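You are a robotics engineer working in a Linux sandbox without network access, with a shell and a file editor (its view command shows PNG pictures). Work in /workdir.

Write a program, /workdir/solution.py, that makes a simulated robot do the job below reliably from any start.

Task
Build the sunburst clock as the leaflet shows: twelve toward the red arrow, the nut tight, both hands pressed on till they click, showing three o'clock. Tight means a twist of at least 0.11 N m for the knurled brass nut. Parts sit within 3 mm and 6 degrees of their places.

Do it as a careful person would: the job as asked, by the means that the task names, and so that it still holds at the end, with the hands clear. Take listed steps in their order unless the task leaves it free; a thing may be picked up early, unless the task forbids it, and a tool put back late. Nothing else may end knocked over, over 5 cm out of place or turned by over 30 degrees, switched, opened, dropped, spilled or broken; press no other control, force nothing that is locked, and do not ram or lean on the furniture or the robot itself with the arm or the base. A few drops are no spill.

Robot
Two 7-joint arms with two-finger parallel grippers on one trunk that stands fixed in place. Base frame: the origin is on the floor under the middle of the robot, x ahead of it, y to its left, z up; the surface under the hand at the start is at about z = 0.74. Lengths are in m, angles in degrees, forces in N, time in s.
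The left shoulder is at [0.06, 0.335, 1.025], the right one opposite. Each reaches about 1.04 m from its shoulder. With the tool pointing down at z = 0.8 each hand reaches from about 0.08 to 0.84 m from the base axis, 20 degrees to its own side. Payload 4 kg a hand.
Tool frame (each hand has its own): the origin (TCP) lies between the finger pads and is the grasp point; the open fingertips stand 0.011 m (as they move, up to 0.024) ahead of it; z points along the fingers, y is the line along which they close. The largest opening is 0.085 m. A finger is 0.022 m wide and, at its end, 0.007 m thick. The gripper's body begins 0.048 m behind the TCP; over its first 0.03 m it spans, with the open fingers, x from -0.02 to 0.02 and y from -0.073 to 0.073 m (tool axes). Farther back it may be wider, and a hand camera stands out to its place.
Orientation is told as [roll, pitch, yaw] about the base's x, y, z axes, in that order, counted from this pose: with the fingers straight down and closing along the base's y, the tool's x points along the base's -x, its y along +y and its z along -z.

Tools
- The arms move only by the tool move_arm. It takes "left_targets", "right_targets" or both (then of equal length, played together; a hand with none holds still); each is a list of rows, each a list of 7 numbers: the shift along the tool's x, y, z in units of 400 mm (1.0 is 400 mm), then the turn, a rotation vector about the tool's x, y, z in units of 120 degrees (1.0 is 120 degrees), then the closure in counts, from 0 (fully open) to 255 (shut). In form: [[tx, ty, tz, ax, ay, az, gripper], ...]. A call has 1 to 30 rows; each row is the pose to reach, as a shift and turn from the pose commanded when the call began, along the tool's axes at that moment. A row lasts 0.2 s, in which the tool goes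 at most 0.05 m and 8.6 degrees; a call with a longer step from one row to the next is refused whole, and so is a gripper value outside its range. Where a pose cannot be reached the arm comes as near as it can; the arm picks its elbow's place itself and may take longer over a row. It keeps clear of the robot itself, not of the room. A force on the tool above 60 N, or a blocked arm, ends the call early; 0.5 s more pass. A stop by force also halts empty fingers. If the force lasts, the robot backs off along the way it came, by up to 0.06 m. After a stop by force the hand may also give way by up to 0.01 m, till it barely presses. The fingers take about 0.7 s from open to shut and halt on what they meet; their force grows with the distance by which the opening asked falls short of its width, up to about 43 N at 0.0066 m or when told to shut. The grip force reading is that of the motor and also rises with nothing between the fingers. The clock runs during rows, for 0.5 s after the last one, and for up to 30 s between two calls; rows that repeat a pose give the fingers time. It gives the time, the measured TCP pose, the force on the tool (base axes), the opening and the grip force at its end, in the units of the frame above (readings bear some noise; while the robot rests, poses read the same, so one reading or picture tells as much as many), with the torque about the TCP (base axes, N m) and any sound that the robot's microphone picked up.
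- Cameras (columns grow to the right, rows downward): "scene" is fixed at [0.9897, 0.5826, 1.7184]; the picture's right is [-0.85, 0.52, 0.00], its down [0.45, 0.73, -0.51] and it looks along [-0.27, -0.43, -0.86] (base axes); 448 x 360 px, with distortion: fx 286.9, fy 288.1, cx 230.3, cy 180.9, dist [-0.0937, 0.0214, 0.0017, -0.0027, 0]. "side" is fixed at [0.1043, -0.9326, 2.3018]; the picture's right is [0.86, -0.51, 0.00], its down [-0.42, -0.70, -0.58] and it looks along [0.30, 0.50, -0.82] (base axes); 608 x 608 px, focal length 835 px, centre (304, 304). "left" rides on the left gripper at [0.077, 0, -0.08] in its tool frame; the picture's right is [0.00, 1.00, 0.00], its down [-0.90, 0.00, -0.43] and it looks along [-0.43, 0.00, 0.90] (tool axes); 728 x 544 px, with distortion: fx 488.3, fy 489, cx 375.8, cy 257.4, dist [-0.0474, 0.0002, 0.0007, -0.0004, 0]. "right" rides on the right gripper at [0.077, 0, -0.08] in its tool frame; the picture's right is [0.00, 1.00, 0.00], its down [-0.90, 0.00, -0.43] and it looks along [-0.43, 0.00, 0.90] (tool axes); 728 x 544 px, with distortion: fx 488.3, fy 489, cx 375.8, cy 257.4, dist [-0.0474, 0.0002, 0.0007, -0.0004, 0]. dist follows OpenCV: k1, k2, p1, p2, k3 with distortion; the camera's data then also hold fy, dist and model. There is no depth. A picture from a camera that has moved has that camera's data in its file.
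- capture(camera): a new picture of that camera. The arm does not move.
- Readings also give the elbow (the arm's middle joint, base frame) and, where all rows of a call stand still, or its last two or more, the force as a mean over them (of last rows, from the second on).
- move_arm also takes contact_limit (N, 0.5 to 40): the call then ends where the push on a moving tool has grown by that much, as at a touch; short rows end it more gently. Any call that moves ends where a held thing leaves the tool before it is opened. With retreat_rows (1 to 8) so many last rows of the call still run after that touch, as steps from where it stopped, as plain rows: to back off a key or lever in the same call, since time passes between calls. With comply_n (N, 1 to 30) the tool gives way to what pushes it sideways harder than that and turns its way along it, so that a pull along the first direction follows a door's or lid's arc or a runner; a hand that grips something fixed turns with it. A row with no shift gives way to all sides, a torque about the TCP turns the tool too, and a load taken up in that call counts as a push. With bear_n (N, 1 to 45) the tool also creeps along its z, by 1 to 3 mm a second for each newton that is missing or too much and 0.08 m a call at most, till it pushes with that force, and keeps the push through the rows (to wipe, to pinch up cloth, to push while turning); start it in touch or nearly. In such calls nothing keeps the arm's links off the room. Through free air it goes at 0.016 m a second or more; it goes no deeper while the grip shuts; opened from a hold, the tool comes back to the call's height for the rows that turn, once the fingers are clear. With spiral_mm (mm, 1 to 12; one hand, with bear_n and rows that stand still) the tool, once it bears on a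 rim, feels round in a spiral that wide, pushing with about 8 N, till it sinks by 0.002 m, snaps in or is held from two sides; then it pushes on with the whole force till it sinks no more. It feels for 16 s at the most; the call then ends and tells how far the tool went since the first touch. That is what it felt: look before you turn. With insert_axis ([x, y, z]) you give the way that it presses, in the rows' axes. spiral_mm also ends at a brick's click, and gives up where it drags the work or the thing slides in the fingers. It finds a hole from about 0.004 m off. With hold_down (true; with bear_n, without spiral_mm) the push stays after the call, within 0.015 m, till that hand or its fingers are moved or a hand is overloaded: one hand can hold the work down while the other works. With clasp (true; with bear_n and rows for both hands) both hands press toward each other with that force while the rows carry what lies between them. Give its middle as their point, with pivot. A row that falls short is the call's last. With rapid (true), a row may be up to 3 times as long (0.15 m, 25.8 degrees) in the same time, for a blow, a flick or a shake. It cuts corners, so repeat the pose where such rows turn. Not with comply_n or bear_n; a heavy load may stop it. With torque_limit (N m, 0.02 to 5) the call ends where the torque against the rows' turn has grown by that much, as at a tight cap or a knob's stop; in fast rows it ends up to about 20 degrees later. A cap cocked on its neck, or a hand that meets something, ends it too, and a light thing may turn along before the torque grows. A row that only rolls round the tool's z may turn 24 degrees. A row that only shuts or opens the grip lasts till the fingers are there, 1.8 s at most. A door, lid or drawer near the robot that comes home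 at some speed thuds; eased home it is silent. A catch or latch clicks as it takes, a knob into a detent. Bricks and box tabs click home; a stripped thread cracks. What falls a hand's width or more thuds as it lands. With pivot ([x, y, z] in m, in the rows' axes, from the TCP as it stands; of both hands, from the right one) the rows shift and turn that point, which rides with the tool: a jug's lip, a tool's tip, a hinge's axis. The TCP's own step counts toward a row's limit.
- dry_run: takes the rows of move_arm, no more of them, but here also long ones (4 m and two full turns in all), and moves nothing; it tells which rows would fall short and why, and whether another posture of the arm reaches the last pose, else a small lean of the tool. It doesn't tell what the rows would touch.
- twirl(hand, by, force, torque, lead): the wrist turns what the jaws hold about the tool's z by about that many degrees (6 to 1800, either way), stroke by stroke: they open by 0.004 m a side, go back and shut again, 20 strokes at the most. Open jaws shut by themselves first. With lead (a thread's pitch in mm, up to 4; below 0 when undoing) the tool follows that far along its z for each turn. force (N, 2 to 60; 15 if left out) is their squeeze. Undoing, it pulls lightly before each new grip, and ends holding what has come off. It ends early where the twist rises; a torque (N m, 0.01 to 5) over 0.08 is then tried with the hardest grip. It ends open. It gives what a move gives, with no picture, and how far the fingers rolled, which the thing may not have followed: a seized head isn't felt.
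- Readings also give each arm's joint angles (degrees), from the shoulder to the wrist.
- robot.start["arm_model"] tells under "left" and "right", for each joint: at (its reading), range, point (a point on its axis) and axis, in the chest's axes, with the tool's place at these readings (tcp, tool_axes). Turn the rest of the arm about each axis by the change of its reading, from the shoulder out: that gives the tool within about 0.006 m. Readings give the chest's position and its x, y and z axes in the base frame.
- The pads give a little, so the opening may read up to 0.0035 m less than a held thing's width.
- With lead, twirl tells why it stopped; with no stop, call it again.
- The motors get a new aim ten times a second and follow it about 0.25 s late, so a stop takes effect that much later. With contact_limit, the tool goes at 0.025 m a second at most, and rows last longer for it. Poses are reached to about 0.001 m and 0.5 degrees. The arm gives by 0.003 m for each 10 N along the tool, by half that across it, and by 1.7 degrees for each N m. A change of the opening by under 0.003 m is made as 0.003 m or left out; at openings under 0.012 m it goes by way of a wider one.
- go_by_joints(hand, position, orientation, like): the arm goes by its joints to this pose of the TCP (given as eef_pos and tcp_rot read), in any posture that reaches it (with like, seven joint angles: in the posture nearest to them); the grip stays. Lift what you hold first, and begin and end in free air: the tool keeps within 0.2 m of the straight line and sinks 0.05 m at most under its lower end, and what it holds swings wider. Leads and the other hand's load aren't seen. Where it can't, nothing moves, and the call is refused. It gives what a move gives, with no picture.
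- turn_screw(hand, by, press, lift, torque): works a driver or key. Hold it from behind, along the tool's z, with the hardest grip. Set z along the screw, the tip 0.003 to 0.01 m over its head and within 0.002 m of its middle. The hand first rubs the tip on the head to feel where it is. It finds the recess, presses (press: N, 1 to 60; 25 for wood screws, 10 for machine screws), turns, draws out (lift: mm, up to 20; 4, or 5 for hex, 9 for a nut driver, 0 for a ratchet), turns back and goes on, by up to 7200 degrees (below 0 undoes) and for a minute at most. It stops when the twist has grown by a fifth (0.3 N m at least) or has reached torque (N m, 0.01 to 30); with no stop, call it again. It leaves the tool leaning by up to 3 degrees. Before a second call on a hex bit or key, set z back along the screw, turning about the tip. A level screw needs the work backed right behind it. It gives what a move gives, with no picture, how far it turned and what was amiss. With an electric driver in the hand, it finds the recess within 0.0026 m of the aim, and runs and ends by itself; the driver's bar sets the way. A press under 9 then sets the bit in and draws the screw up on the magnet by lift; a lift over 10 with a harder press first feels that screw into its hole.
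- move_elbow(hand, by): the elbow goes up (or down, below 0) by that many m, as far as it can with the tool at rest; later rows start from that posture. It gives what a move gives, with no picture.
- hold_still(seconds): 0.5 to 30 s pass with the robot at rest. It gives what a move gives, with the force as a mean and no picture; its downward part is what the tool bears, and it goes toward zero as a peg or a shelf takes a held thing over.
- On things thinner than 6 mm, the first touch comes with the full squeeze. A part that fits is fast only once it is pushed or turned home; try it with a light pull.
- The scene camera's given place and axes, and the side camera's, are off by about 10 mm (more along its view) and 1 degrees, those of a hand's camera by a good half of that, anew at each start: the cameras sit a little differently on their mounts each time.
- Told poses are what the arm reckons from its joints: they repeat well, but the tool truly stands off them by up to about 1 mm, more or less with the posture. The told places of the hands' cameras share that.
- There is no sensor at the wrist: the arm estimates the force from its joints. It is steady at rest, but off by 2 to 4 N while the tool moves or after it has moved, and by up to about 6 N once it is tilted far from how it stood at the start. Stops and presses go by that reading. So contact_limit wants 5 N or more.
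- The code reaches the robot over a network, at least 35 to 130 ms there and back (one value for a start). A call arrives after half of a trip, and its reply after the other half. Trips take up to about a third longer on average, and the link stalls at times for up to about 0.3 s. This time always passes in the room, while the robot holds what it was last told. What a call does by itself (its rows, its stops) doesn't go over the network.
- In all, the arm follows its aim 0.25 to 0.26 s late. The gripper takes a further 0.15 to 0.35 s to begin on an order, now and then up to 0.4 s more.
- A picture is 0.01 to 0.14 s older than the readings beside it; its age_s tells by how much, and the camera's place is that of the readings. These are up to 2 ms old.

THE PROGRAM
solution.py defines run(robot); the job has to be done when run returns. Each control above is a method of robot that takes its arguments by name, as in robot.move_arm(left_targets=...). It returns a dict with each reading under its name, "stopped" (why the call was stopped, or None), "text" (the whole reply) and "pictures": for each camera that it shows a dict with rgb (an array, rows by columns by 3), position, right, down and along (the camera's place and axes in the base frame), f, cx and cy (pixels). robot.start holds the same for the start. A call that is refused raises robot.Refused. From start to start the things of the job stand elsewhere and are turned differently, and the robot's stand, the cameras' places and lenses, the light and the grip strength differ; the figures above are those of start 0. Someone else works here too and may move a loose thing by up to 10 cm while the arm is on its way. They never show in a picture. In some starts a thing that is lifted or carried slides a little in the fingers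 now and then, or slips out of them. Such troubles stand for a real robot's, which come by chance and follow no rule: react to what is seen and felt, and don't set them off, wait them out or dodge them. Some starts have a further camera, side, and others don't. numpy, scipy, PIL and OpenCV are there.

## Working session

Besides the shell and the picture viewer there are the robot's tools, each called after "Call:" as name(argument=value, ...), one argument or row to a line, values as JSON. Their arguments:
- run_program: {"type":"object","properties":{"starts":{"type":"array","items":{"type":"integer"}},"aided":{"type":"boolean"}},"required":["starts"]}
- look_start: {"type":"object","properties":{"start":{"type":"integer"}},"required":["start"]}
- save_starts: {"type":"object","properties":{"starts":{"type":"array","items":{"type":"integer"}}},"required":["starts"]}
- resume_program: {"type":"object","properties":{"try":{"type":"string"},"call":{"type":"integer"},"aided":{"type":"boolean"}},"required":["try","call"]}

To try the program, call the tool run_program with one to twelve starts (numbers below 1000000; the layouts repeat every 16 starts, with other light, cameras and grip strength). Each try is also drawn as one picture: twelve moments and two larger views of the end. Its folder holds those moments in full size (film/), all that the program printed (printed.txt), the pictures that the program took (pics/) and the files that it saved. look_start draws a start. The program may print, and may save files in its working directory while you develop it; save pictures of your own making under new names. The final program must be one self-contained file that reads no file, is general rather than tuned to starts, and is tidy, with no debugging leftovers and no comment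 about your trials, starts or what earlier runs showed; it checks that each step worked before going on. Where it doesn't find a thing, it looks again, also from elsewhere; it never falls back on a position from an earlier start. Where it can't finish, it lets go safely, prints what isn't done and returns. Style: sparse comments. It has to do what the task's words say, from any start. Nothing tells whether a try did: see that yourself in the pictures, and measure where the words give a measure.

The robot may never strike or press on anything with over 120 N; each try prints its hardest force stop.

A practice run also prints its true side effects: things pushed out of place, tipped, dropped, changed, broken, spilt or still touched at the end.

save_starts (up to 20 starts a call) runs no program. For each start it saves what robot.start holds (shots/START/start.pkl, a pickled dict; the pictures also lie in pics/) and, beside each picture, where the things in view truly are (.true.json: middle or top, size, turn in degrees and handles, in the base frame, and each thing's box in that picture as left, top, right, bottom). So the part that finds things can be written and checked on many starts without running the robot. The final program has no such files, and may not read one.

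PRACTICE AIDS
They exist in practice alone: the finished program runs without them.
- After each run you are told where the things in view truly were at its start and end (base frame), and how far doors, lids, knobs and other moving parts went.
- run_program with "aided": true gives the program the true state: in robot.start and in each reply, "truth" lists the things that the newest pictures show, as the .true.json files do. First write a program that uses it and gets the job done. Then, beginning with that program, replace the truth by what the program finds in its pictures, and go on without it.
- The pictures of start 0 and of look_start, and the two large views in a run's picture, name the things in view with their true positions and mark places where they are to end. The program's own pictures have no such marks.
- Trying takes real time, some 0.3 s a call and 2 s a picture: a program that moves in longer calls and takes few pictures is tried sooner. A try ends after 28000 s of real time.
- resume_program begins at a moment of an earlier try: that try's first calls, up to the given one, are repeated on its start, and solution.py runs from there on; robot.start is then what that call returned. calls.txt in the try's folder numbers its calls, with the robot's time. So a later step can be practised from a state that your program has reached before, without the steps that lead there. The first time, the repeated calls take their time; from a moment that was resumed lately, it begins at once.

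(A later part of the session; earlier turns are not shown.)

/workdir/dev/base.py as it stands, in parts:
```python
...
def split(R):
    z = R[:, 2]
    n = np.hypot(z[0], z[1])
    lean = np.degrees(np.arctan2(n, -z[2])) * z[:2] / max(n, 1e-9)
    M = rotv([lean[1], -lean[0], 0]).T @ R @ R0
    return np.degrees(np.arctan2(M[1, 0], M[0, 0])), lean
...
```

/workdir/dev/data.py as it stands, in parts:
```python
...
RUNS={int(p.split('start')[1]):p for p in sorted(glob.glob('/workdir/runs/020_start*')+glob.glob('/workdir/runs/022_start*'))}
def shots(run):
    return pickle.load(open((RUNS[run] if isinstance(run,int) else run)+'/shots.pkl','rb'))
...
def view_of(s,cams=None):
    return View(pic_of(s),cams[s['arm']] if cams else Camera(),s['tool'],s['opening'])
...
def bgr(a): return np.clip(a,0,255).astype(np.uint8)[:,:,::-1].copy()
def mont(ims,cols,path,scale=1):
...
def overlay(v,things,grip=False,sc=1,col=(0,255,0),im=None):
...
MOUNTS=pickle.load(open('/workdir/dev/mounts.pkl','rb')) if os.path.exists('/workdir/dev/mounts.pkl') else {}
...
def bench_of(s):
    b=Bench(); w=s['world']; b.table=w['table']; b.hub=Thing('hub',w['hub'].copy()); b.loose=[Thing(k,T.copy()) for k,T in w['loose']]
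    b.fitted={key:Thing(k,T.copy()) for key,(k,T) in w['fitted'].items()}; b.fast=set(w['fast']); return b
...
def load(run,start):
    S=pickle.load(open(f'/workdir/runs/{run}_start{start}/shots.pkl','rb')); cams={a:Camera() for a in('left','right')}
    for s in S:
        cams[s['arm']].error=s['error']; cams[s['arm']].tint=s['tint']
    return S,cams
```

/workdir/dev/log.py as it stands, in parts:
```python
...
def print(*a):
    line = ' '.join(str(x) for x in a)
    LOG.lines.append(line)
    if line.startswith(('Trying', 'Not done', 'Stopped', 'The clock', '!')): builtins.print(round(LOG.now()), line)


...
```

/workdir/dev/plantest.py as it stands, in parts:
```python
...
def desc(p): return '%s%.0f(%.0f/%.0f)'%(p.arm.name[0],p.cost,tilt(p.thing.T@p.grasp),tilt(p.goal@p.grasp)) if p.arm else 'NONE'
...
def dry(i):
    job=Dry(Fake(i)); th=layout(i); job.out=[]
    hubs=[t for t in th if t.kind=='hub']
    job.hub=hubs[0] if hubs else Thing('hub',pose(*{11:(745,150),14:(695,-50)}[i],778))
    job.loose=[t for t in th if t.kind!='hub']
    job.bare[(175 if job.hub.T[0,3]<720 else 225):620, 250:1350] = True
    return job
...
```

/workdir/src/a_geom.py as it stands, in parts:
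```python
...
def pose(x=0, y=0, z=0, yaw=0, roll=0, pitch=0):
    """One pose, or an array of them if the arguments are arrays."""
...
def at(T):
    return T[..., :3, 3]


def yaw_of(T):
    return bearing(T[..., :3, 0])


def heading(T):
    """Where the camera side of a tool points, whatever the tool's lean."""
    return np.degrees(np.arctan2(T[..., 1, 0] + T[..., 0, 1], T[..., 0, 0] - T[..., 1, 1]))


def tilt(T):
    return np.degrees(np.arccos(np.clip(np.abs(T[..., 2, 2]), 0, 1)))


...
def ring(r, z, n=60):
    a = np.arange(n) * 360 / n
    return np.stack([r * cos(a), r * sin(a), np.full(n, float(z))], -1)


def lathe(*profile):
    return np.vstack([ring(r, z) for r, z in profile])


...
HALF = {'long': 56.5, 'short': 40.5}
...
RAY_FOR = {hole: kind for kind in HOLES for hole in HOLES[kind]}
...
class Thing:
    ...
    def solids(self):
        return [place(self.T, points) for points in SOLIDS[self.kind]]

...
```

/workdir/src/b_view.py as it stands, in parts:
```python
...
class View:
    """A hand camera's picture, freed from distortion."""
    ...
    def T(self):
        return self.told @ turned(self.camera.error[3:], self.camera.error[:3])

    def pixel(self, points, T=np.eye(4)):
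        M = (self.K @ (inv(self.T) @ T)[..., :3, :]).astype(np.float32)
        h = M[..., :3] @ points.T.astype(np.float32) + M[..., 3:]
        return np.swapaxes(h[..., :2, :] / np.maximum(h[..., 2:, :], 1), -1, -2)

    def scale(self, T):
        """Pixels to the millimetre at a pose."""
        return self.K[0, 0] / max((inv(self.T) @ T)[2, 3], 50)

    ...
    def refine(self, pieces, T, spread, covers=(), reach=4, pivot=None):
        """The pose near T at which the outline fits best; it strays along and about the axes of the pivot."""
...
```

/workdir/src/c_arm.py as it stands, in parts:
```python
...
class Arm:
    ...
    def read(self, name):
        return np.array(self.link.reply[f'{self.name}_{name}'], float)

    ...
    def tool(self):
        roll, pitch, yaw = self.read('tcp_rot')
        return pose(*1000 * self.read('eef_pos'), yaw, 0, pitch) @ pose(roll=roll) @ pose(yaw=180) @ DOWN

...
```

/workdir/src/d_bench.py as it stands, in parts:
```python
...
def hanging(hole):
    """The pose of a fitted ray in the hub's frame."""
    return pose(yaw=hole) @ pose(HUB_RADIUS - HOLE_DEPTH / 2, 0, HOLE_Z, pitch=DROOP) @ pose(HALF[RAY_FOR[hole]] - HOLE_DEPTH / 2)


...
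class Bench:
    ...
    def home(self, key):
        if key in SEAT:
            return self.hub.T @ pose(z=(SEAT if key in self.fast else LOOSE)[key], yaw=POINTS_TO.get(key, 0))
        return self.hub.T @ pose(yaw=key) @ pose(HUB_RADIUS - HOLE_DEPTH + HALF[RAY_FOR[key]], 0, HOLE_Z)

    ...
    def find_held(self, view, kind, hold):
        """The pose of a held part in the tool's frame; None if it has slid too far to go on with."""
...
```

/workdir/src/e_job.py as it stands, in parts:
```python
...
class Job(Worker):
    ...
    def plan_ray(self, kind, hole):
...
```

```bash
cd /workdir; cat > tmp/c1.py <<'E'
exec(open('/workdir/dev/data.py').read())
ims=[]
for st in (125,117,119,130):
    S,cams=load('031',st)
    for kind in ('dial','nut','red','black'):
        for i,s in enumerate(S):
            if s['tag']=='carry' and s['held'][0]==kind:
                v=view_of(s,cams); b=bench_of(s)
                c=v.pixel(at(b.hub.T@pose(z=35))[None])[0]
                im=bgr(v.rgb); x,y=int(c[0]),int(c[1])
                im=cv2.copyMakeBorder(im,200,200,200,200,0)[y+200-90:y+200+90,x+200-90:x+200+90]
                ims.append(cv2.resize(im,None,fx=1.6,fy=1.6,interpolation=cv2.INTER_CUBIC)); print(st,kind,i,s['arm'],round(tilt(s['tool'])),round(heading(s['tool'])),v.scale(b.hub.T@pose(z=35)))
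                break
mont(ims,4,'tmp/c1.png')
E
python3 tmp/c1.py
```

```text
125 dial 46 left 6 81 3.5008381661370684
125 nut 56 left 0 -69 3.5948915826682617
125 red 61 right 9 0 3.25545766033487
125 black 75 right 9 15 3.3151126611091337
117 dial 50 left 18 35 3.1960248399397084Traceback (most recent call last):
  File "/workdir/tmp/c1.py", line 12, in <module>
    ims.append(cv2.resize(im,None,fx=1.6,fy=1.6,interpolation=cv2.INTER_CUBIC)); print(st,kind,i,s['arm'],round(tilt(s['tool'])),round(heading(s['tool'])),v.scale(b.hub.T@pose(z=35)))
               ~~~~~~~~~~^^^^^^^^^^^^^^^^^^^^^^^^^^^^^^^^^^^^^^^^^^^^^^^^^^^^^
cv2.error: OpenCV(4.12.0) /io/opencv/modules/imgproc/src/resize.cpp:4208: error: (-215:Assertion failed) !ssize.empty() in function 'resize'
```

View /workdir/tmp/c1.png

```text
The path /workdir/tmp/c1.png does not exist. Please provide a valid path.
```

```bash
cd /workdir; sed -i "s/if s\['tag'\]=='carry' and s\['held'\]\[0\]==kind:/if s['tag']=='carry' and s['held'][0]==kind and norm((at(s['tool'])-at(s['world']['hub']))[:2])<30:/" tmp/c1.py; python3 tmp/c1.py
```

```text
125 dial 46 left 6 81 3.5008381661370684
125 nut 56 left 0 -69 3.5948915826682617
125 red 61 right 9 0 3.25545766033487
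125 black 75 right 9 15 3.3151126611091337
117 dial 50 left 18 35 3.1960248399397084
117 nut 58 left 9 -10 3.2987183994365785
117 red 62 left 9 -60 3.293901115329278
117 black 67 right 15 20 3.1297825390009124
119 dial 49 left 9 -121 3.310045713295131
119 nut 56 left 0 -26 3.45688460452782
119 red 61 right 9 20 3.1033598006373007
119 black 69 right 9 10 3.0825719783743755
130 dial 52 left 4 10 3.4482189187492933
130 nut 59 left 0 -111 3.576440333661025
130 red 64 right 30 -19 3.409805440868527
130 black 77 right 12 90 3.4908135321045455
```

View /workdir/tmp/c1.png

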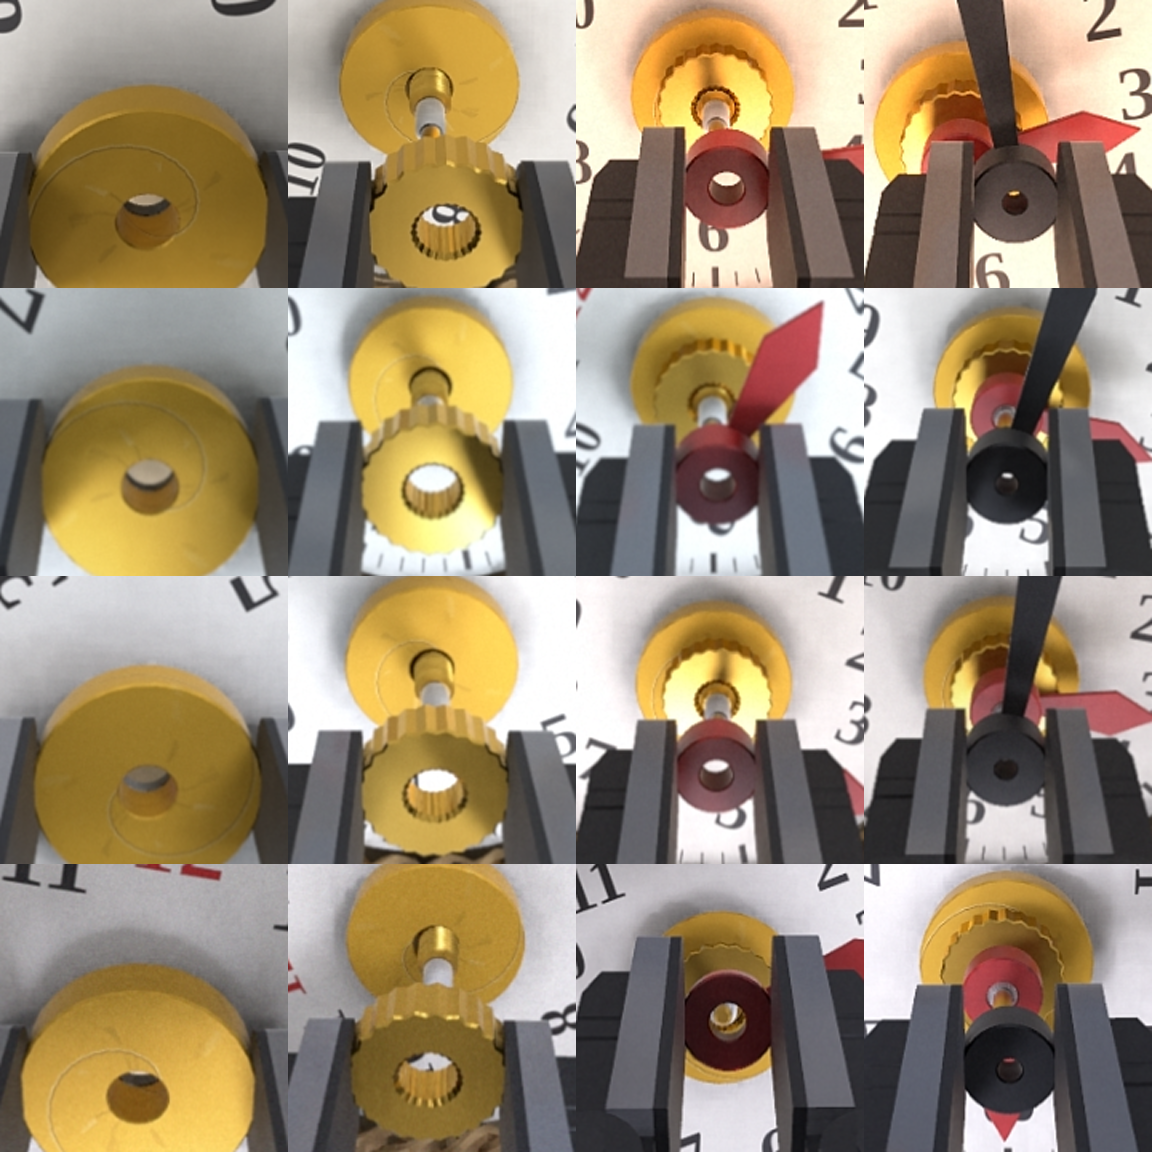

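```bash
cd /workdir; cat > tmp/c2.py <<'E'
exec(open('/workdir/dev/data.py').read())
print(RUNS.keys(), MOUNTS.keys())
S=shots(3)
for i,s in enumerate(S):
    if s['tag']=='carry' and s['held'] and s['held'][0] in('red',):
        print(i,s.keys()); print([ (t['name'],t['centre'],t['yaw']) for t in s['truth']]); print(s['truth'][0])
E
python3 tmp/c2.py; for r in runs/025_start1* runs/031_start1*; do echo $r $(grep -v shot $r/log.txt | awk '/take/{k=$3" "$4" "$NF} /first touch/{match($0,/touch: \[[^]]*\]/); print "|",k,substr($0,RSTART+7,RLENGTH-7)}'); done
```

```text
dict_keys([0, 3, 1, 10, 11, 12, 14, 15, 2, 4, 5, 6, 7, 9]) dict_keys([(0, 'left'), (0, 'right'), (1, 'left'), (1, 'right'), (2, 'left'), (2, 'right'), (3, 'left'), (3, 'right'), (4, 'left'), (4, 'right'), (5, 'left'), (5, 'right'), (6, 'left'), (6, 'right'), (7, 'left'), (7, 'right'), (9, 'left'), (9, 'right'), (10, 'left'), (10, 'right'), (11, 'left'), (11, 'right'), (12, 'left'), (12, 'right'), (14, 'left'), (14, 'right'), (15, 'left'), (15, 'right')])
runs/025_start100 | black r 18/18 [-0.0006, -0.0006, -0.0053]
runs/025_start101 | black r 15/15 [-0.0005, -0.0016, -0.0064]
runs/025_start103 | red r 9/9 [-0.0031, 0.0029, -0.0143] | black r 12/12 [-0.0042, 0.002, -0.007]
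runs/025_start104 | black r 9/9 [0.0014, 0.0005, -0.0001]
runs/025_start105 | black r 9/9 [0.0002, -0.0005, -0.0059]
runs/025_start107
runs/025_start110
runs/025_start111
runs/025_start112
runs/025_start114 | red l 30/30 [-0.0005, 0.0, -0.001] | black r 9/9 [-0.0004, -0.0008, -0.006]
runs/025_start125
runs/025_start129
runs/031_start107
runs/031_start110 | red r 4/4 [-0.0001, -0.0008, -0.0063] | black r 0/0 [-0.0004, -0.0014, -0.0052]
runs/031_start117 | nut l 9/9 [-0.0008, 0.0002, -0.0055] | red l 9/9 [-0.0008, 0.0007, -0.0064]
runs/031_start119 | nut l 0/0 [-0.0005, -0.0005, -0.0049] | red r 9/9 [-0.001, 0.0002, -0.0066] | black r 9/9 [0.0002, -0.0002, -0.0008]
runs/031_start125 | red r 9/9 [-0.0015, -0.0039, 0.0032] | black r 9/9 [-0.0033, -0.0002, -0.0067] | black r 9/9 [-0.0019, -0.0058, -0.0029] | black r 9/9 [-0.0015, 0.0004, -0.0097]
runs/031_start130 | black r 12/12 [-0.0027, -0.0007, -0.0003]grep: runs/025_start107/log.txt: No such file or directory
grep: runs/025_start110/log.txt: No such file or directory
grep: runs/025_start125/log.txt: No such file or directory
```

```bash
cd /workdir; cat > tmp/c2.py <<'E'
exec(open('/workdir/dev/data.py').read())
for r in RUNS:
    S=shots(r)
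    print(r,[(i,s['held'][0]) for i,s in enumerate(S) if s['held'] and s['held'][0] in('red','black','nut','dial')])
S=shots(3)
for i,s in enumerate(S):
    if s['held'] and s['held'][0] in('red',):
        print(i,s['tag'],s.keys()); print([ (t['name'],t['centre'],t['yaw']) for t in s['truth']]); print(s['truth'][0])
E
python3 tmp/c2.py
```

```text
0 [(17, 'black'), (54, 'dial'), (62, 'nut'), (82, 'red'), (87, 'black')]
3 [(52, 'dial'), (66, 'nut'), (86, 'red'), (92, 'black')]
1 [(46, 'dial'), (56, 'nut'), (62, 'red'), (65, 'red')]
10 [(45, 'dial'), (54, 'nut'), (59, 'red'), (62, 'red')]
11 [(44, 'dial')]
12 [(17, 'black'), (48, 'dial'), (56, 'nut'), (61, 'red'), (67, 'black')]
14 [(47, 'dial'), (54, 'nut'), (59, 'red'), (62, 'red')]
15 [(46, 'dial')]
2 [(48, 'dial'), (56, 'nut'), (61, 'red'), (64, 'red')]
4 []
5 [(61, 'dial'), (73, 'nut'), (78, 'red')]
6 [(45, 'dial'), (54, 'nut'), (59, 'red'), (62, 'red')]
7 [(46, 'dial'), (60, 'nut'), (66, 'red'), (69, 'red')]
9 [(46, 'dial'), (54, 'nut'), (59, 'red'), (65, 'black'), (68, 'black')]
86 held dict_keys(['tag', 'arm', 'pic', 'tool', 'opening', 'truth', 'time', 'held', 'world', 'mount'])
[('long gold ray', [0.692, 0.099, 0.764], 2.0), ('long gold ray', [0.699, -0.099, 0.766], -177.0), ('long gold ray', [0.596, -0.004, 0.765], 92.0), ('long gold ray', [0.794, 0.003, 0.766], -87.0), ('short brown ray', [0.757, -0.057, 0.765], -133.0), ('short brown ray', [0.752, 0.06, 0.766], -42.0), ('short brown ray', [0.638, -0.061, 0.765], 137.0), ('short brown ray', [0.635, 0.058, 0.767], 47.0), ('clock dial', [0.695, 0.0, 0.784], -88.0), ('plaited bezel', [0.696, 0.0, 0.784], 123.0), ('knurled brass nut', [0.695, 0.0, 0.795], -98.0), ('short red hand', [0.695, -0.013, 0.832], -89.0), ('long black hand', [0.719, -0.155, 0.744], -36.0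), ('clock hub', [0.695, 0.0, 0.778], -89.0), ('ray rest', [0.551, -0.253, 0.749], -83.0), ('ray rest', [0.553, 0.279, 0.749], -92.0)]
{'name': 'long gold ray', 'centre': [0.692, 0.099, 0.764], 'size': [0.016, 0.016, 0.113], 'yaw': 2.0, 'tilt': 95, 'foot_top_z': [0.75, 0.778]}
```

```bash
cd /workdir; cat > tmp/c3.py <<'E'
exec(open('/workdir/dev/data.py').read())
import re
ims=[]
BOSS=[('gold',lathe((17.5,3),(17.5,13)))]
SLEEVE=[('sleeve',lathe((2.75,22),(2.75,31)))]
RED=[('red',lathe((7.2,23),(7.2,31)))]
oc=View.contrast
View.contrast=lambda s,c,uv: oc(s,'gap' if c=='sleeve' else c,uv)
for p in sorted(glob.glob('runs/025_start*/shots.pkl')+glob.glob('runs/031_start*/shots.pkl')):
    run,st=re.findall(r'(\d+)_start(\d+)',p)[0]
    S,cams=load(run,st)
    for i,s in enumerate(S):
        if s['tag']=='carry' and s['held'][0] in('nut','red','black') and norm((at(s['tool'])-at(s['world']['hub']))[:2])<30:
            kind=s['held'][0]
            v=view_of(s,cams); b=bench_of(s); H=b.hub.T
            hold=b.find_held(v,kind,s['held'][1])
            if hold is None: continue
            held=Thing(kind,v.tool@hold); cov=held.solids()
            if kind=='black': cov+=b.fitted['red'].solids()[:1] if 'red' in b.fitted else []
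            T1=v.refine(BOSS,H,(2,2,0,0,0,0),cov)
            T1z=v.refine(BOSS,H,(2,2,3,0,0,0),cov)
            T2=v.refine(RED if kind=='black' else SLEEVE,T1,(1,1,0,0,0,0),cov,reach=1.5)
            R=pose(yaw=-heading(v.tool))[:3,:3]
            print(run,st,'%-5s'%kind,s['arm'][0],'%4.0f %2.0f'%(heading(v.tool),tilt(v.tool)),'boss',(at(T1)-at(H))[:2],'z free',(at(T1z)-at(H)),'top',(at(T2)-at(H))[:2],'tool-goal',(at(held.T)-at(H))[:2])
E
python3 tmp/c3.py
```

```text
025 100 nut   l   93  0 boss [-0.05 -0.35] z free [-0.06  0.21  1.39] top [-0.88 -0.65] tool-goal [-0.58 -1.57]
025 100 red   l  -80  0 boss [0.6  0.01] z free [ 0.75 -0.51  1.29] top [1.14 0.3 ] tool-goal [0.42 1.23]
025 100 black r   40 18 boss [-1.02 -0.63] z free [-0.48 -0.12  4.09] top [-0.7  -0.03] tool-goal [-0.2   0.94]
025 101 nut   l  -20  6 boss [ 1.53 -1.27] z free [ 1.97 -1.44  1.35] top [ 0.5  -1.14] tool-goal [-0.4  -0.14]
025 101 red   l  -59 10 boss [ 1.23 -0.2 ] z free [ 1.31 -0.9   2.37] top [ 0.78 -0.78] tool-goal [0.19 0.42]
025 101 black r   30 15 boss [-0.95 -0.63] z free [ 0.09 -0.46  4.58] top [ 0.85 -0.9 ] tool-goal [ 0.37 -0.19]
025 103 nut   l -122  0 boss [-1.23  0.68] z free [-1.38  0.39  0.81] top [-1.81  0.59] tool-goal [-1.62 -2.04]
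025 103 red   r   20  9 boss [-3.44  1.88] z free [-2.08  2.38  5.08] top [-2.49  2.38] tool-goal [1.34 0.71]
025 103 black r  -11 12 boss [-2.75  3.48] z free [-1.2   2.78  6.72] top [-1.49  2.49] tool-goal [1.95 0.11]
025 104 nut   l  -40  4 boss [-0.21 -1.21] z free [ 0.07 -1.43  1.12] top [-0.14 -1.24] tool-goal [-1.21  0.34]
025 104 red   r   70  9 boss [1.37 0.3 ] z free [1.61 0.73 1.64] top [ 1.12 -0.67] tool-goal [ 0.5  -0.01]
025 104 black r    0  9 boss [ 2.23 -0.03] z free [ 2.72 -0.24  1.81] top [ 2.52 -0.65] tool-goal [-0.07 -0.22]
025 105 nut   l -105 12 boss [ 0.85 -0.13] z free [ 0.5  -0.5   2.21] top [ 0.85 -0.13] tool-goal [0.15 0.17]
025 105 red   l   39  0 boss [ 0.64 -0.54] z free [ 1.07 -0.32  1.15] top [ 0.71 -1.45] tool-goal [0.2  0.48]
025 105 black r   60  9 boss [ 0.44 -1.97] z free [ 1.04 -0.88  5.65] top [ 1.07 -1.6 ] tool-goal [-1.78  0.87]
025 111 nut   l  -57  4 boss [1.32 0.49] z free [1.54 0.12 1.09] top [0.79 0.39] tool-goal [0.92 0.26]
025 111 red   l    9  4 boss [1.38 0.95] z free [1.81 0.94 1.01] top [0.6  0.56] tool-goal [0.16 0.45]
025 111 black r  -10  4 boss [1.5  0.53] z free [1.87 0.48 0.77] top [1.26 0.02] tool-goal [0.75 0.21]
025 112 nut   l   -0  4 boss [0.57 0.17] z free [1.12 0.2  1.55] top [-0.16 -0.35] tool-goal [0.73 0.52]
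025 112 red   r   60  4 boss [0.65 1.39] z free [0.87 1.69 1.14] top [0.42 0.52] tool-goal [0.33 0.18]
025 112 black r   10  4 boss [0.7  1.47] z free [1.35 1.32 1.69] top [0.9  0.86] tool-goal [-1.09  0.02]
025 114 nut   l   85  0 boss [-0.65 -0.4 ] z free [-0.63 -0.28  0.27] top [-0.45 -0.75] tool-goal [-1.2  -0.46]
025 114 red   l  -70 30 boss [ 0.33 -1.28] z free [ 0.15 -1.48  2.05] top [ 0.33 -1.28] tool-goal [-0.01  0.  ]
025 114 black r   55  9 boss [-0.06 -0.42] z free [ 0.34 -0.08  1.94] top [ 0.4 -0.9] tool-goal [1.22 0.41]
031 110 nut   r  -59  4 boss [-0.59  0.08] z free [-0.26 -0.26  1.41] top [-0.74 -0.36] tool-goal [0.71 1.07]
031 110 red   r   61  4 boss [ 0.41 -0.57] z free [ 0.54 -0.14  1.32] top [ 0.15 -1.84] tool-goal [-0.27 -1.01]
031 110 black r    1  0 boss [-0.11 -0.51] z free [ 0.48 -0.53  1.26] top [ 0.09 -1.3 ] tool-goal [-1.44  0.43]
031 117 nut   l  -10  9 boss [-2.03  0.77] z free [-1.04  0.61  3.46] top [-2.03  0.77] tool-goal [0.31 0.29]
031 117 red   l  -60  9 boss [1.38 0.51] z free [1.51 0.15 1.33] top [1.21 1.38] tool-goal [ 1.11 -0.6 ]
031 117 black r   20 15 boss [-0.59  0.52] z free [0.85 0.41 5.49] top [-0.87  1.34] tool-goal [-0.21 -0.1 ]
031 119 nut   l  -26  0 boss [-0.73  0.09] z free [-0.4  -0.05  0.89] top [-1.72  0.1 ] tool-goal [-0.82  0.63]
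031 119 red   r   20  9 boss [-3.54 -0.16] z free [-2.52  0.29  4.  ] top [-2.2  -0.13] tool-goal [-0.36  0.58]
031 119 black r   10  9 boss [-0.53  1.19] z free [0.21 1.37 2.73] top [-0.42  0.56] tool-goal [0.94 0.32]
031 125 nut   l  -69  0 boss [0.49 0.68] z free [0.77 0.14 1.46] top [0.48 0.42] tool-goal [-1.5   0.47]
031 125 red   r   -0  9 boss [0.13 1.13] z free [1.13 1.28 4.28] top [1.91 0.75] tool-goal [ 2.96 -0.43]
031 125 black r   15  9 boss [-1.81  0.97] z free [-1.11  1.08  0.97] top [-2.27  1.65] tool-goal [-1.26 -0.53]
031 130 nut   l -111  0 boss [0.09 0.48] z free [-0.05  0.14  0.78] top [-0.53  0.4 ] tool-goal [-0.67 -2.32]
031 130 red   r   21  9 boss [-1.86 -0.12] z free [-1.09  0.16  3.22] top [-1.03  0.35] tool-goal [1.18 0.22]
031 130 black r   90 12 boss [-0.37 -0.77] z free [-0.38  0.34  5.04] top [-1.22 -1.28] tool-goal [-0.24 -0.79]
```

```bash
cd /workdir; cat > tmp/c4.py <<'E'
exec(open('/workdir/dev/data.py').read())
import re
BOSS=[('gold',lathe((17.5,3),(17.5,13)))]
SLEEVE=[('sleeve',lathe((2.75,22),(2.75,31)))]
RED=[('red',lathe((7.2,23),(7.2,31)))]
oc=View.contrast
View.contrast=lambda s,c,uv: oc(s,'gap' if c=='sleeve' else c,uv)
R=[]
for p in sorted(glob.glob('runs/025_start*/shots.pkl')+glob.glob('runs/031_start*/shots.pkl')):
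    run,st=re.findall(r'(\d+)_start(\d+)',p)[0]
    S,cams=load(run,st)
    for i,s in enumerate(S):
        if s['tag']=='inspect': last=s
        if s['tag']=='carry' and s['held'][0] in('nut','red','black') and norm((at(s['tool'])-at(s['world']['hub']))[:2])<30:
            kind=s['held'][0]
            v=view_of(s,cams); b=bench_of(s); H=b.hub.T
            hold=b.find_held(v,kind,s['held'][1])
            if hold is None: continue
            held=Thing(kind,v.tool@hold); cov=held.solids()
            blade=b.fitted['red'].solids()[:1] if 'red' in b.fitted else []
            vi=view_of(last,cams)
            Ti=vi.refine(BOSS,H,(3,3,0,0,0,0),blade)
            T1=v.refine(BOSS,Ti,(2,2,0,0,0,0),cov+blade)
            T2=v.refine(RED if kind=='black' else SLEEVE,T1,(1,1,0,0,0,0),cov+blade,reach=1.5)
            Q=pose(yaw=-heading(v.tool))[:2,:2]
            print(run,st,'%-5s'%kind,s['arm'][0],last['arm'][0],'%4.0f %2.0f'%(heading(v.tool),tilt(v.tool)),'insp-old',(at(Ti)-at(H))[:2],'boss-insp (tool)',Q@(at(T1)-at(Ti))[:2],'top-insp',Q@(at(T2)-at(Ti))[:2])
            R.append(np.r_[(at(Ti)-at(H))[:2],Q@(at(T1)-at(Ti))[:2],Q@(at(T2)-at(Ti))[:2]])
R=np.array(R); print(R.mean(0),R.std(0))
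E
python3 tmp/c4.py
```

```text
025 100 nut   l l   93  0 insp-old [ 0.5  -0.38] boss-insp (tool) [0.05 0.55] top-insp [-0.2  1.4]
025 100 red   l l  -80  0 insp-old [ 0.44 -0.06] boss-insp (tool) [-0.03  0.18] top-insp [-0.22  0.76]
025 100 black r r   40 18 insp-old [0.41 0.05] boss-insp (tool) [-1.53  0.38] top-insp [-0.91  0.64]
025 101 nut   l l  -20  6 insp-old [ 1.24 -0.83] boss-insp (tool) [ 0.44 -0.31] top-insp [-0.58 -0.55]
025 101 red   l l  -59 10 insp-old [ 0.69 -0.55] boss-insp (tool) [-0.02  0.64] top-insp [ 0.24 -0.04]
025 101 black r r   30 15 insp-old [ 0.56 -0.37] boss-insp (tool) [-1.43  0.52] top-insp [-0.01 -0.6 ]
025 103 nut   l l -122  0 insp-old [-0.22  1.11] boss-insp (tool) [ 0.9  -0.64] top-insp [ 1.28 -1.07]
025 103 red   r r   20  9 insp-old [-0.81  1.98] boss-insp (tool) [-2.48  0.96] top-insp [-1.44  0.95]
025 103 black r r  -11 12 insp-old [-0.86  2.15] boss-insp (tool) [-2.19  1.16] top-insp [-1.96  1.81]
025 104 nut   l l  -40  4 insp-old [ 0.32 -0.88] boss-insp (tool) [-0.18 -0.6 ] top-insp [-0.12 -0.57]
025 104 red   r r   70  9 insp-old [ 1.44 -0.49] boss-insp (tool) [0.71 0.33] top-insp [-0.28  0.24]
025 104 black r r    0  9 insp-old [ 1.39 -0.31] boss-insp (tool) [0.85 0.28] top-insp [ 1.13 -0.34]
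025 105 nut   l l -105 12 insp-old [ 0.92 -0.16] boss-insp (tool) [-0.01 -0.08] top-insp [-0.01 -0.08]
025 105 red   l l   39  0 insp-old [ 0.59 -0.4 ] boss-insp (tool) [-0.04 -0.15] top-insp [-0.56 -0.89]
025 105 black r r   60  9 insp-old [ 0.67 -0.28] boss-insp (tool) [-1.57 -0.72] top-insp [-2.16 -0.75]
025 111 nut   l l  -57  4 insp-old [1.2 0. ] boss-insp (tool) [-0.34  0.38] top-insp [-0.55 -0.14]
025 111 red   l l    9  4 insp-old [1.63 0.14] boss-insp (tool) [-0.11  0.84] top-insp [-0.95  0.58]
025 111 black r r  -10  4 insp-old [1.48 0.34] boss-insp (tool) [-0.01  0.2 ] top-insp [-0.15 -0.36]
025 112 nut   l l   -0  4 insp-old [0.78 0.16] boss-insp (tool) [-0.21  0.01] top-insp [-0.94 -0.52]
025 112 red   r r   60  4 insp-old [1.11 1.2 ] boss-insp (tool) [-0.07  0.47] top-insp [-0.94  0.26]
025 112 black r r   10  4 insp-old [1.19 1.35] boss-insp (tool) [-0.45  0.21] top-insp [-0.36 -0.43]
025 114 nut   l l   85  0 insp-old [-0.72 -0.38] boss-insp (tool) [-0.02 -0.07] top-insp [-0.34 -0.3 ]
025 114 red   l l  -70 30 insp-old [ 0.16 -0.59] boss-insp (tool) [ 0.72 -0.08] top-insp [ 0.72 -0.08]
025 114 black r r   55  9 insp-old [ 0.   -0.68] boss-insp (tool) [0.18 0.19] top-insp [ 0.05 -0.45]
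031 110 nut   r r  -59  4 insp-old [-0.13  0.78] boss-insp (tool) [ 0.37 -0.75] top-insp [ 0.66 -1.1 ]
031 110 red   r r   61  4 insp-old [0.2  0.09] boss-insp (tool) [-0.47 -0.5 ] top-insp [-1.72 -0.89]
031 110 black r r    1  0 insp-old [0.19 0.24] boss-insp (tool) [-0.31 -0.74] top-insp [-0.14 -1.54]
031 117 nut   l l  -10  9 insp-old [0.46 0.15] boss-insp (tool) [-2.55  0.19] top-insp [-2.55  0.19]
031 117 red   l l  -60  9 insp-old [1.2 0.5] boss-insp (tool) [0.08 0.16] top-insp [-0.75  0.44]
031 117 black r r   20 15 insp-old [1.37 0.56] boss-insp (tool) [-1.87  0.69] top-insp [-1.83  1.51]
031 119 nut   l l  -26  0 insp-old [-0.45  0.23] boss-insp (tool) [-0.19 -0.24] top-insp [-1.09 -0.67]
031 119 red   r r   20  9 insp-old [-1.3   0.23] boss-insp (tool) [-2.23  0.41] top-insp [-0.96 -0.03]
031 119 black r r   10  9 insp-old [-0.31  0.91] boss-insp (tool) [-0.17  0.33] top-insp [-0.17 -0.32]
031 125 nut   l l  -69  0 insp-old [1.06 0.67] boss-insp (tool) [-0.22 -0.52] top-insp [ 0.03 -0.63]
031 125 red   r r   -0  9 insp-old [0.86 1.06] boss-insp (tool) [-0.71  0.09] top-insp [ 1.06 -0.3 ]
031 125 black r r   15  9 insp-old [-1.53  0.09] boss-insp (tool) [-0.3   0.95] top-insp [-0.48  1.75]
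031 130 nut   l l -111  0 insp-old [0.21 0.49] boss-insp (tool) [ 0.05 -0.11] top-insp [ 0.34 -0.66]
031 130 red   r r   21  9 insp-old [-0.36  0.58] boss-insp (tool) [-1.64 -0.11] top-insp [-0.7   0.03]
031 130 black r r   90 12 insp-old [-0.36  0.83] boss-insp (tool) [-1.6   0.05] top-insp [-2.15  0.9 ]
[ 0.39  0.24 -0.48  0.12 -0.51 -0.05] [0.79 0.71 0.93 0.48 0.9  0.79]
```

```bash
cd /workdir; cat > tmp/c5.py <<'E'
exec(open('/workdir/dev/data.py').read())
import re
BOSS=[('gold',lathe((17.5,3),(17.5,13)))]
ims=[]
for run,st,k in (('031',117,'nut'),('031',119,'red'),('025',103,'red'),('031',117,'black'),('025',111,'red'),('031',119,'nut')):
    S,cams=load(run,st)
    for i,s in enumerate(S):
        if s['tag']=='inspect': last=s
        if s['tag']=='carry' and s['held'][0]==k and norm((at(s['tool'])-at(s['world']['hub']))[:2])<30:
            v=view_of(s,cams); b=bench_of(s); H=b.hub.T
            hold=b.find_held(v,k,s['held'][1]); held=Thing(k,v.tool@hold)
            Ti=view_of(last,cams).refine(BOSS,H,(3,3,0,0,0,0),b.fitted['red'].solids()[:1] if 'red' in b.fitted else [])
            sc=2.2
            im=overlay(v,[held],sc=sc,col=(255,0,0))
            for P in (ring(17.5,3),ring(17.5,13),ring(56,3),ring(2.75,31),ring(2.75,22)):
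                for u in (v.pixel(P,Ti)+0.5)*sc-0.5: cv2.circle(im,(int(u[0]*16),int(u[1]*16)),12,(0,255,0),-1,cv2.LINE_AA,4)
            c=v.pixel(at(H@pose(z=20))[None])[0]*sc; x,y=int(c[0]),int(c[1])
            ims.append(cv2.copyMakeBorder(im,500,500,500,500,0)[y+500-190:y+500+230,x+500-200:x+500+200]); print(st,k,cams[s['arm']].error,b.table); break
mont(ims,3,'tmp/c5.png')
E
python3 tmp/c5.py
```

```text
117 nut [-1.42 -4.06 -3.49 -0.37  0.33  0.32] 739.9275012330614
119 red [ -2.19  -1.86 -12.92   0.68   0.35   0.68] 740.5882074224071
103 red [ 1.8  -0.77 -4.47  0.24  0.4  -0.06] 739.6424168261278
117 black [ 4.64 -5.63 -7.78 -0.37 -0.18  0.08] 739.9275012330614
111 red [ 6.22 -2.42 15.82 -0.4   0.06  0.45] 740.0373682957434
119 nut [-4.03  4.4  -0.22 -0.11  0.7   0.  ] 740.5882074224071
```

View /workdir/tmp/c5.png

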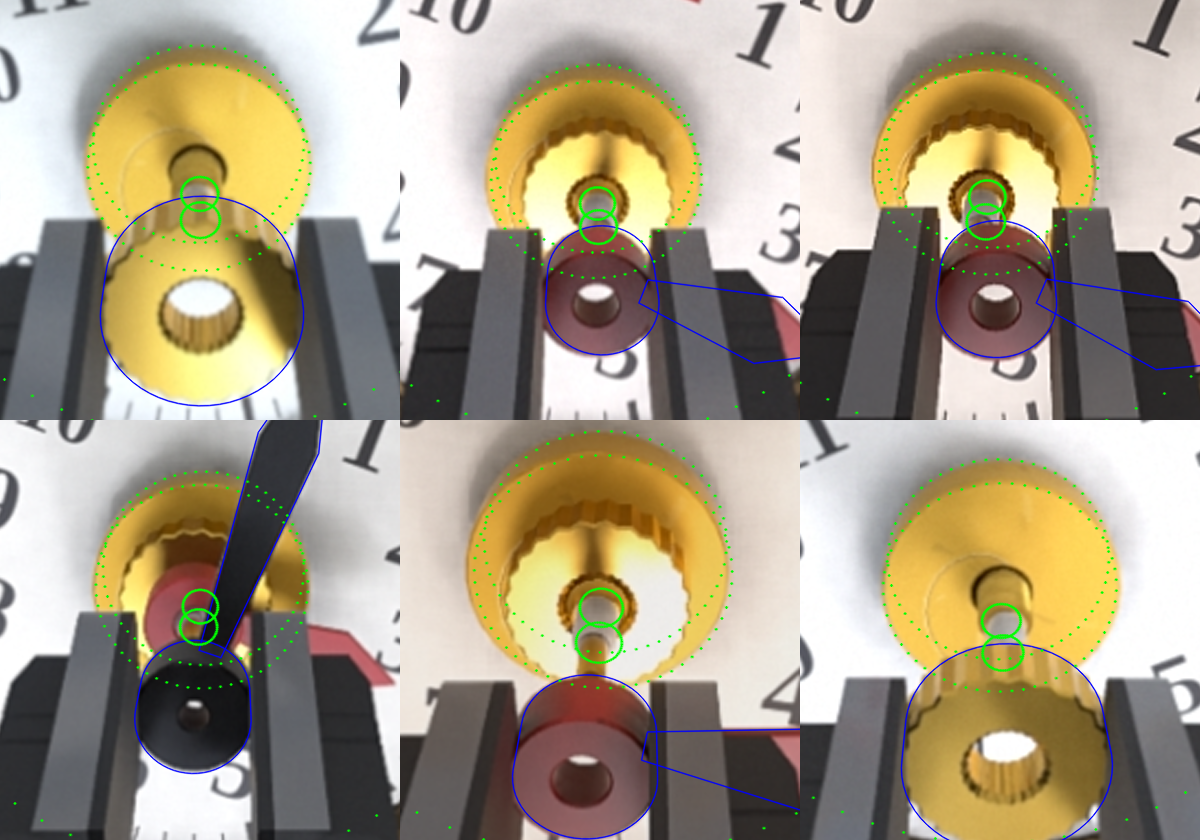

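```bash
cd /workdir; cat > tmp/c6.py <<'E'
exec(open('/workdir/dev/data.py').read())
import re
ims=[]
for run,st in (('031',117),('031',119),('025',103),('025',111),('031',125),('025',114),('025',104),('031',130)):
    S,cams=load(run,st)
    done=set()
    for i,s in enumerate(S):
        if s['tag']=='inspect': last=s
        if s['tag']=='carry' and s['held'][0] in('nut','red','black') and s['held'][0] not in done and norm((at(s['tool'])-at(s['world']['hub']))[:2])<30:
            done.add(s['held'][0])
            v=view_of(last,cams); H=bench_of(s).hub.T
            c=v.pixel(at(H@pose(z=20))[None])[0]; x,y=int(c[0]),int(c[1])
            ims.append(cv2.resize(bgr(v.rgb)[y-36:y+36,x-36:x+36],None,fx=2.5,fy=2.5,interpolation=cv2.INTER_CUBIC))
mont(ims,6,'tmp/c6.png')
E
python3 tmp/c6.py
```

```text
(no output)
```

View /workdir/tmp/c6.png

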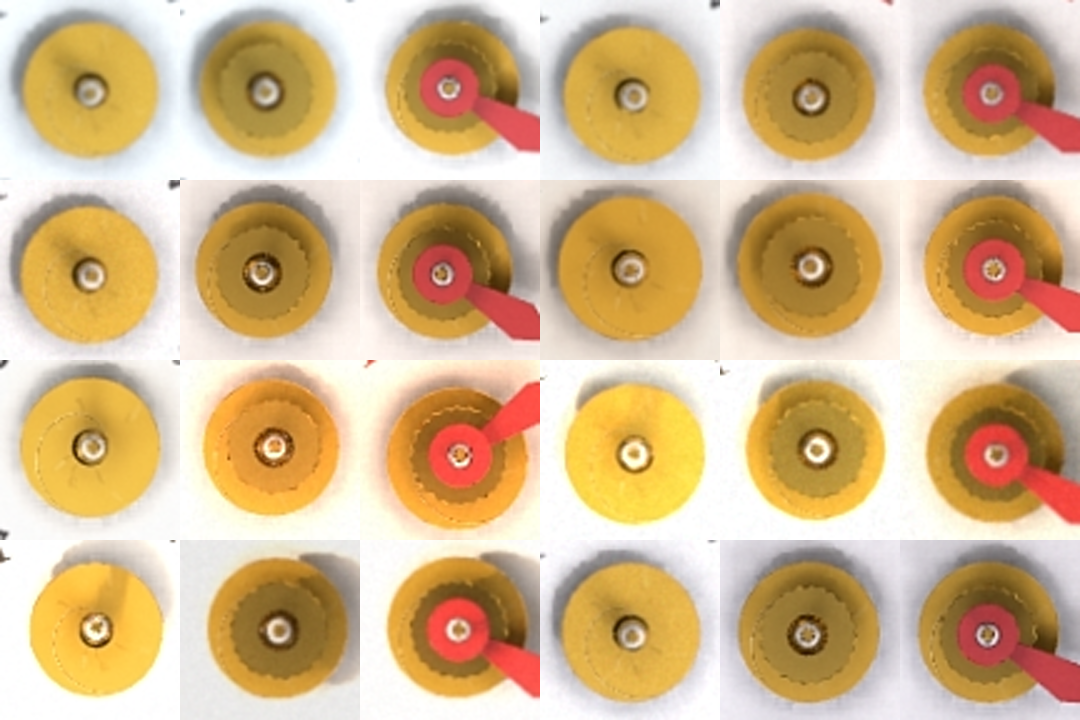

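```bash
cd /workdir; grep -H -E "Trying|thud|Stopped|Not done" runs/02[0-9]_start*/log.txt runs/031*/log.txt | grep -v "031_start125" | cut -c6-150; sed -n 1,200p runs/031_start107/log.txt | grep -v shot | cut -c1-170 | sed -n 38,75p
```

```text
022_start1/log.txt:Trying again: move_arm was refused: NaN is not a number from -3.75 to 3.75
022_start1/log.txt:Trying again: a part cannot be turned (short red hand)
022_start1/log.txt:Trying again: a part cannot be turned (short red hand)
022_start1/log.txt:Not done: a step did not succeed
022_start10/log.txt:Trying again: move_arm was refused: NaN is not a number from -3.75 to 3.75
022_start10/log.txt:Trying again: a part cannot be turned (short red hand)
022_start10/log.txt:Trying again: a part cannot be turned (short red hand)
022_start10/log.txt:Not done: a step did not succeed
022_start11/log.txt:Trying again: the grip missed (bezel)
022_start11/log.txt:Trying again: a part is out of reach (bezel)
022_start11/log.txt:Trying again: a part is out of reach (bezel)
022_start11/log.txt:Not done: a step did not succeed
022_start14/log.txt:Trying again: move_arm was refused: NaN is not a number from -3.75 to 3.75
022_start14/log.txt:Trying again: a part cannot be turned (short red hand)
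022_start14/log.txt:Trying again: a part cannot be turned (short red hand)
022_start14/log.txt:Not done: a step did not succeed
022_start15/log.txt:Trying again: a part is out of reach (nut)
022_start15/log.txt:Trying again: a part is out of reach (nut)
022_start15/log.txt:Trying again: a part is out of reach (nut)
022_start15/log.txt:Not done: a step did not succeed
022_start2/log.txt:Trying again: move_arm was refused: NaN is not a number from -3.75 to 3.75
022_start2/log.txt:Trying again: a part cannot be turned (short red hand)
022_start2/log.txt:Trying again: a part cannot be turned (short red hand)
022_start2/log.txt:Not done: a step did not succeed
022_start4/log.txt:Not done: the left arm did not get where it was sent
022_start5/log.txt:Trying again: the grip missed (nut)
022_start5/log.txt:Trying again: a ray met something in front of its hole
022_start5/log.txt:Trying again: move_arm was refused: NaN is not a number from -3.75 to 3.75
022_start5/log.txt:Not done: a part slipped from the fingers (short red hand)
022_start6/log.txt:Trying again: move_arm was refused: NaN is not a number from -3.75 to 3.75
022_start6/log.txt:Trying again: a part cannot be turned (short red hand)
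022_start6/log.txt:Trying again: a part cannot be turned (short red hand)
022_start6/log.txt:Not done: a step did not succeed
022_start7/log.txt:Trying again: a part slipped from the fingers (nut)
022_start7/log.txt:Trying again: move_arm was refused: NaN is not a number from -3.75 to 3.75
022_start7/log.txt:Trying again: a part cannot be turned (short red hand)
022_start7/log.txt:Trying again: a part cannot be turned (short red hand)
022_start7/log.txt:Not done: a step did not succeed
022_start9/log.txt:Trying again: move_arm was refused: NaN is not a number from -3.75 to 3.75
022_start9/log.txt:Trying again: a part cannot be turned (long black hand)
022_start9/log.txt:Trying again: a part cannot be turned (long black hand)
022_start9/log.txt:Not done: a step did not succeed
025_start100/log.txt:Trying again: a part slipped from the fingers (long black hand)
025_start100/log.txt:Trying again: a hand did not click (long black hand)
025_start100/log.txt:Trying again: a hand did not click (long black hand)
025_start100/log.txt:Trying again: a hand did not click (long black hand)
025_start100/log.txt:Stopped: a hand did not click (long black hand)
025_start100/log.txt:Not done: long black hand: not home
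025_start101/log.txt:Trying again: a ray missed its hole
025_start101/log.txt:Trying again: a ray missed its hole
025_start101/log.txt:Trying again: a hand did not click (long black hand)
025_start101/log.txt:Trying again: a hand did not click (long black hand)
025_start101/log.txt:Trying again: a hand did not click (long black hand)
025_start101/log.txt:Trying again: a hand did not click (long black hand)
025_start101/log.txt:Stopped: a hand did not click (long black hand)
025_start101/log.txt:Not done: long black hand: not home
025_start103/log.txt:Trying again: a part slipped from the fingers (bezel)
025_start105/log.txt:Trying again: a hand did not click (long black hand)
025_start105/log.txt:Trying again: a hand did not click (long black hand)
025_start105/log.txt:Trying again: a hand did not click (long black hand)
025_start105/log.txt:Trying again: a hand did not click (long black hand)
025_start105/log.txt:Stopped: a hand did not click (long black hand)
025_start105/log.txt:Not done: long black hand: not home
025_start111/log.txt:Trying again: a ray missed its hole
025_start111/log.txt:Trying again: a ray missed its hole
025_start114/log.txt:Trying again: a part did not stay in its place (long black hand)
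025_start114/log.txt:Trying again: a part is out of reach (long black hand)
025_start114/log.txt:Trying again: a part is not where it was (long black hand)
025_start114/log.txt:Trying again: a hand did not click (long black hand)
025_start114/log.txt:Stopped: a hand did not click (long black hand)
025_start114/log.txt:Not done: long black hand: not home
025_start129/log.txt:Stopped: a step made no headway
025_start129/log.txt:Not done: long gold rays: not in place; short brown rays: not in place; dial: not in place; bezel: not in place; nut: not in
031_start107/log.txt:Trying again: a part slid in the fingers (short brown rays)
031_start107/log.txt:Stopped: a step made no headway
031_start107/log.txt:Not done: short brown rays: not in place; dial: not in place; bezel: not in place; nut: not in place; short red hand: not in
031_start130/log.txt:Trying again: the grip missed (dial)
031_start130/log.txt:Trying again: a part slid in the fingers (short red hand)
 293 take short l c27 [ 605 -133  757] 5/0
     again True [ 1.3 -0.5  0. ] 0.2
     held [4.6 0.  0. ] 0.0
     hub [745.9 149.4] -0.8 0:-2.6 180:-2.6 -90:-1.9 90:-3.8 -45:-1.9 135:-0.9
     forces -0.1(0.2) -0.6(-0.6) 1.4(1.1)
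 328 insert 45
 328 take short l c26 [ 598 -184  757] 15/15
     again True [ 1.3 -1.   0. ] 0.2
     held [0. 0. 0.] 0.0
     hub [744.5 149.4] -0.6 0:-2.6 180:-2.7 -90:-2.0 90:-3.9 -45:-1.9 135:-0.8 45:-1.8
     forces 2.4(0.7) 2.1(-0.0) 4.1(0.6)
 361 insert -135
 361 take short l c29 [ 591 -236  757] 20/5
     again True [ 1.1 -1.3  0. ] 0.1
Trying again: a part slid in the fingers (short brown rays)
 380 put_away
      391 stopped in row 16 (left hand): the force on the tool changed by as much as was asked; the commanded pose now l []
     hub [744.4 149.6] -0.7 0:-2.5 180:-2.5 -90:-1.8 90:-3.9 -45:-1.8 135:-0.7 45:-1.7
     stock long rest[642 491 740] short rest[ 600 -161  740] dial[873 334 740] bezel[ 873 -143  740] short[ 613 -355  747] nut[584 266 740] red[690  24 740] black[ 740 -3
 419 put_aside
 419 take short r c2 [ 613 -355  747] 0/0
     again True [0.4 0.3 0. ] 0.2
     held [0.4 0.  0. ] 0.0
      442 stopped in row 4 (right hand): the force on the tool changed by as much as was asked; the commanded pose now l []
 444 put_aside
 444 take short r c2 [ 615 -350  747] 0/0
     again True [0.2 0.6 0.1] -0.0
     held [0.2 0.  0. ] 0.0
      462 stopped in row 4 (right hand): the force on the tool changed by as much as was asked; the commanded pose now l []
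 464 put_aside
 464 take short r c2 [ 615 -351  746] 0/0
     again True [-0.2  0.3  0.3] -0.1
     held [0.6 0.  0. ] 0.0
      481 stopped in row 4 (right hand): the force on the tool changed by as much as was asked; the commanded pose now l []
 483 put_aside
 483 take short r c2 [ 614 -350  747] 0/0
     again True [-0.1 -0.4 -0.2] -0.1
     held [0.3 0.  0. ] 0.0
```

```bash
cd /workdir; cat > tmp/p8.py <<'E'
import sys
src=open('/workdir/dev/plantest.py').read().split("if __name__")[0]; exec(src)
for i in map(int,sys.argv[1:]):
    job=dry(i); job.loose=[t for t in job.loose if t.kind not in HALF]
    H=at(job.hub.T); out=[]
    for hole,kind in RAY_FOR.items():
        job.fitted={h:Thing(k,job.hub.T@hanging(h)) for h,k in RAY_FOR.items() if h!=hole and (kind=='short' or k=='long')}
        best=(np.inf,)
        t0=time.time()
        for y in (-200,200):
            ray=Thing(kind,pose(590,H[1]+y,746.7,yaw_of(job.home(hole)))); keep=job.loose; job.loose=[ray]
            p=job.plan_ray(kind,hole); job.loose=keep
            out.append('%d/%d:%s'%(hole,y,desc(p)))
    print(i,H[:2],*out,'%.1f'%((time.time()-t0)/2))
E
python3 tmp/p8.py 0 11 14 1 2
```

```text
0 [695.   0.] 0/-200:l35(10/36) 0/200:l35(10/36) 90/-200:r18(5/16) 90/200:l17(0/0) 180/-200:l25(5/0) 180/200:r25(5/0) -90/-200:r17(0/0) -90/200:l18(5/16) 45/-200:l21(5/10) 45/200:l21(5/11) 135/-200:r20(0/5) 135/200:l22(0/5) -135/-200:l20(5/5) -135/200:l20(0/5) -45/-200:r21(5/11) -45/200:NONE 0.2
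11 [745. 150.] 0/-200:NONE 0/200:NONE 90/-200:l20(0/0) 90/200:l20(0/0) 180/-200:r24(5/11) 180/200:l26(0/0) -90/-200:l20(0/10) -90/200:l20(0/10) 45/-200:l22(5/16) 45/200:l23(5/16) 135/-200:r24(5/21) 135/200:l22(0/5) -135/-200:l20(0/5) -135/200:l23(5/5) -45/-200:r26(0/30) -45/200:l33(10/27) 0.2
14 [695. -50.] 0/-200:r31(10/22) 0/200:r31(10/22) 90/-200:r17(0/10) 90/200:l17(0/0) 180/-200:r25(0/0) 180/200:r22(5/5) -90/-200:r17(0/0) -90/200:r18(5/5) 45/-200:r31(10/22) 45/200:l22(0/15) 135/-200:r21(0/5) 135/200:r18(5/5) -135/-200:r21(0/5) -135/200:l20(0/5) -45/-200:r21(5/7) -45/200:r19(5/10) 0.2
1 [695.  50.] 0/-200:l32(10/27) 0/200:l32(10/27) 90/-200:l18(5/5) 90/200:l17(0/0) 180/-200:l22(5/5) 180/200:l25(0/0) -90/-200:r17(0/0) -90/200:l18(5/11) 45/-200:l19(5/10) 45/200:l21(0/10) 135/-200:r20(0/5) 135/200:l21(0/5) -135/-200:l18(5/5) -135/200:l21(0/5) -45/-200:r21(0/15) -45/200:l32(10/27) 0.2
2 [695.  50.] 0/-200:l32(10/27) 0/200:l32(10/27) 90/-200:l18(5/5) 90/200:l17(0/0) 180/-200:l22(5/5) 180/200:l25(0/0) -90/-200:r17(0/0) -90/200:l18(5/11) 45/-200:l19(5/10) 45/200:l21(0/10) 135/-200:r20(0/5) 135/200:l21(0/5) -135/-200:l18(5/5) -135/200:l21(0/5) -45/-200:r21(0/15) -45/200:l32(10/27) 0.3
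```

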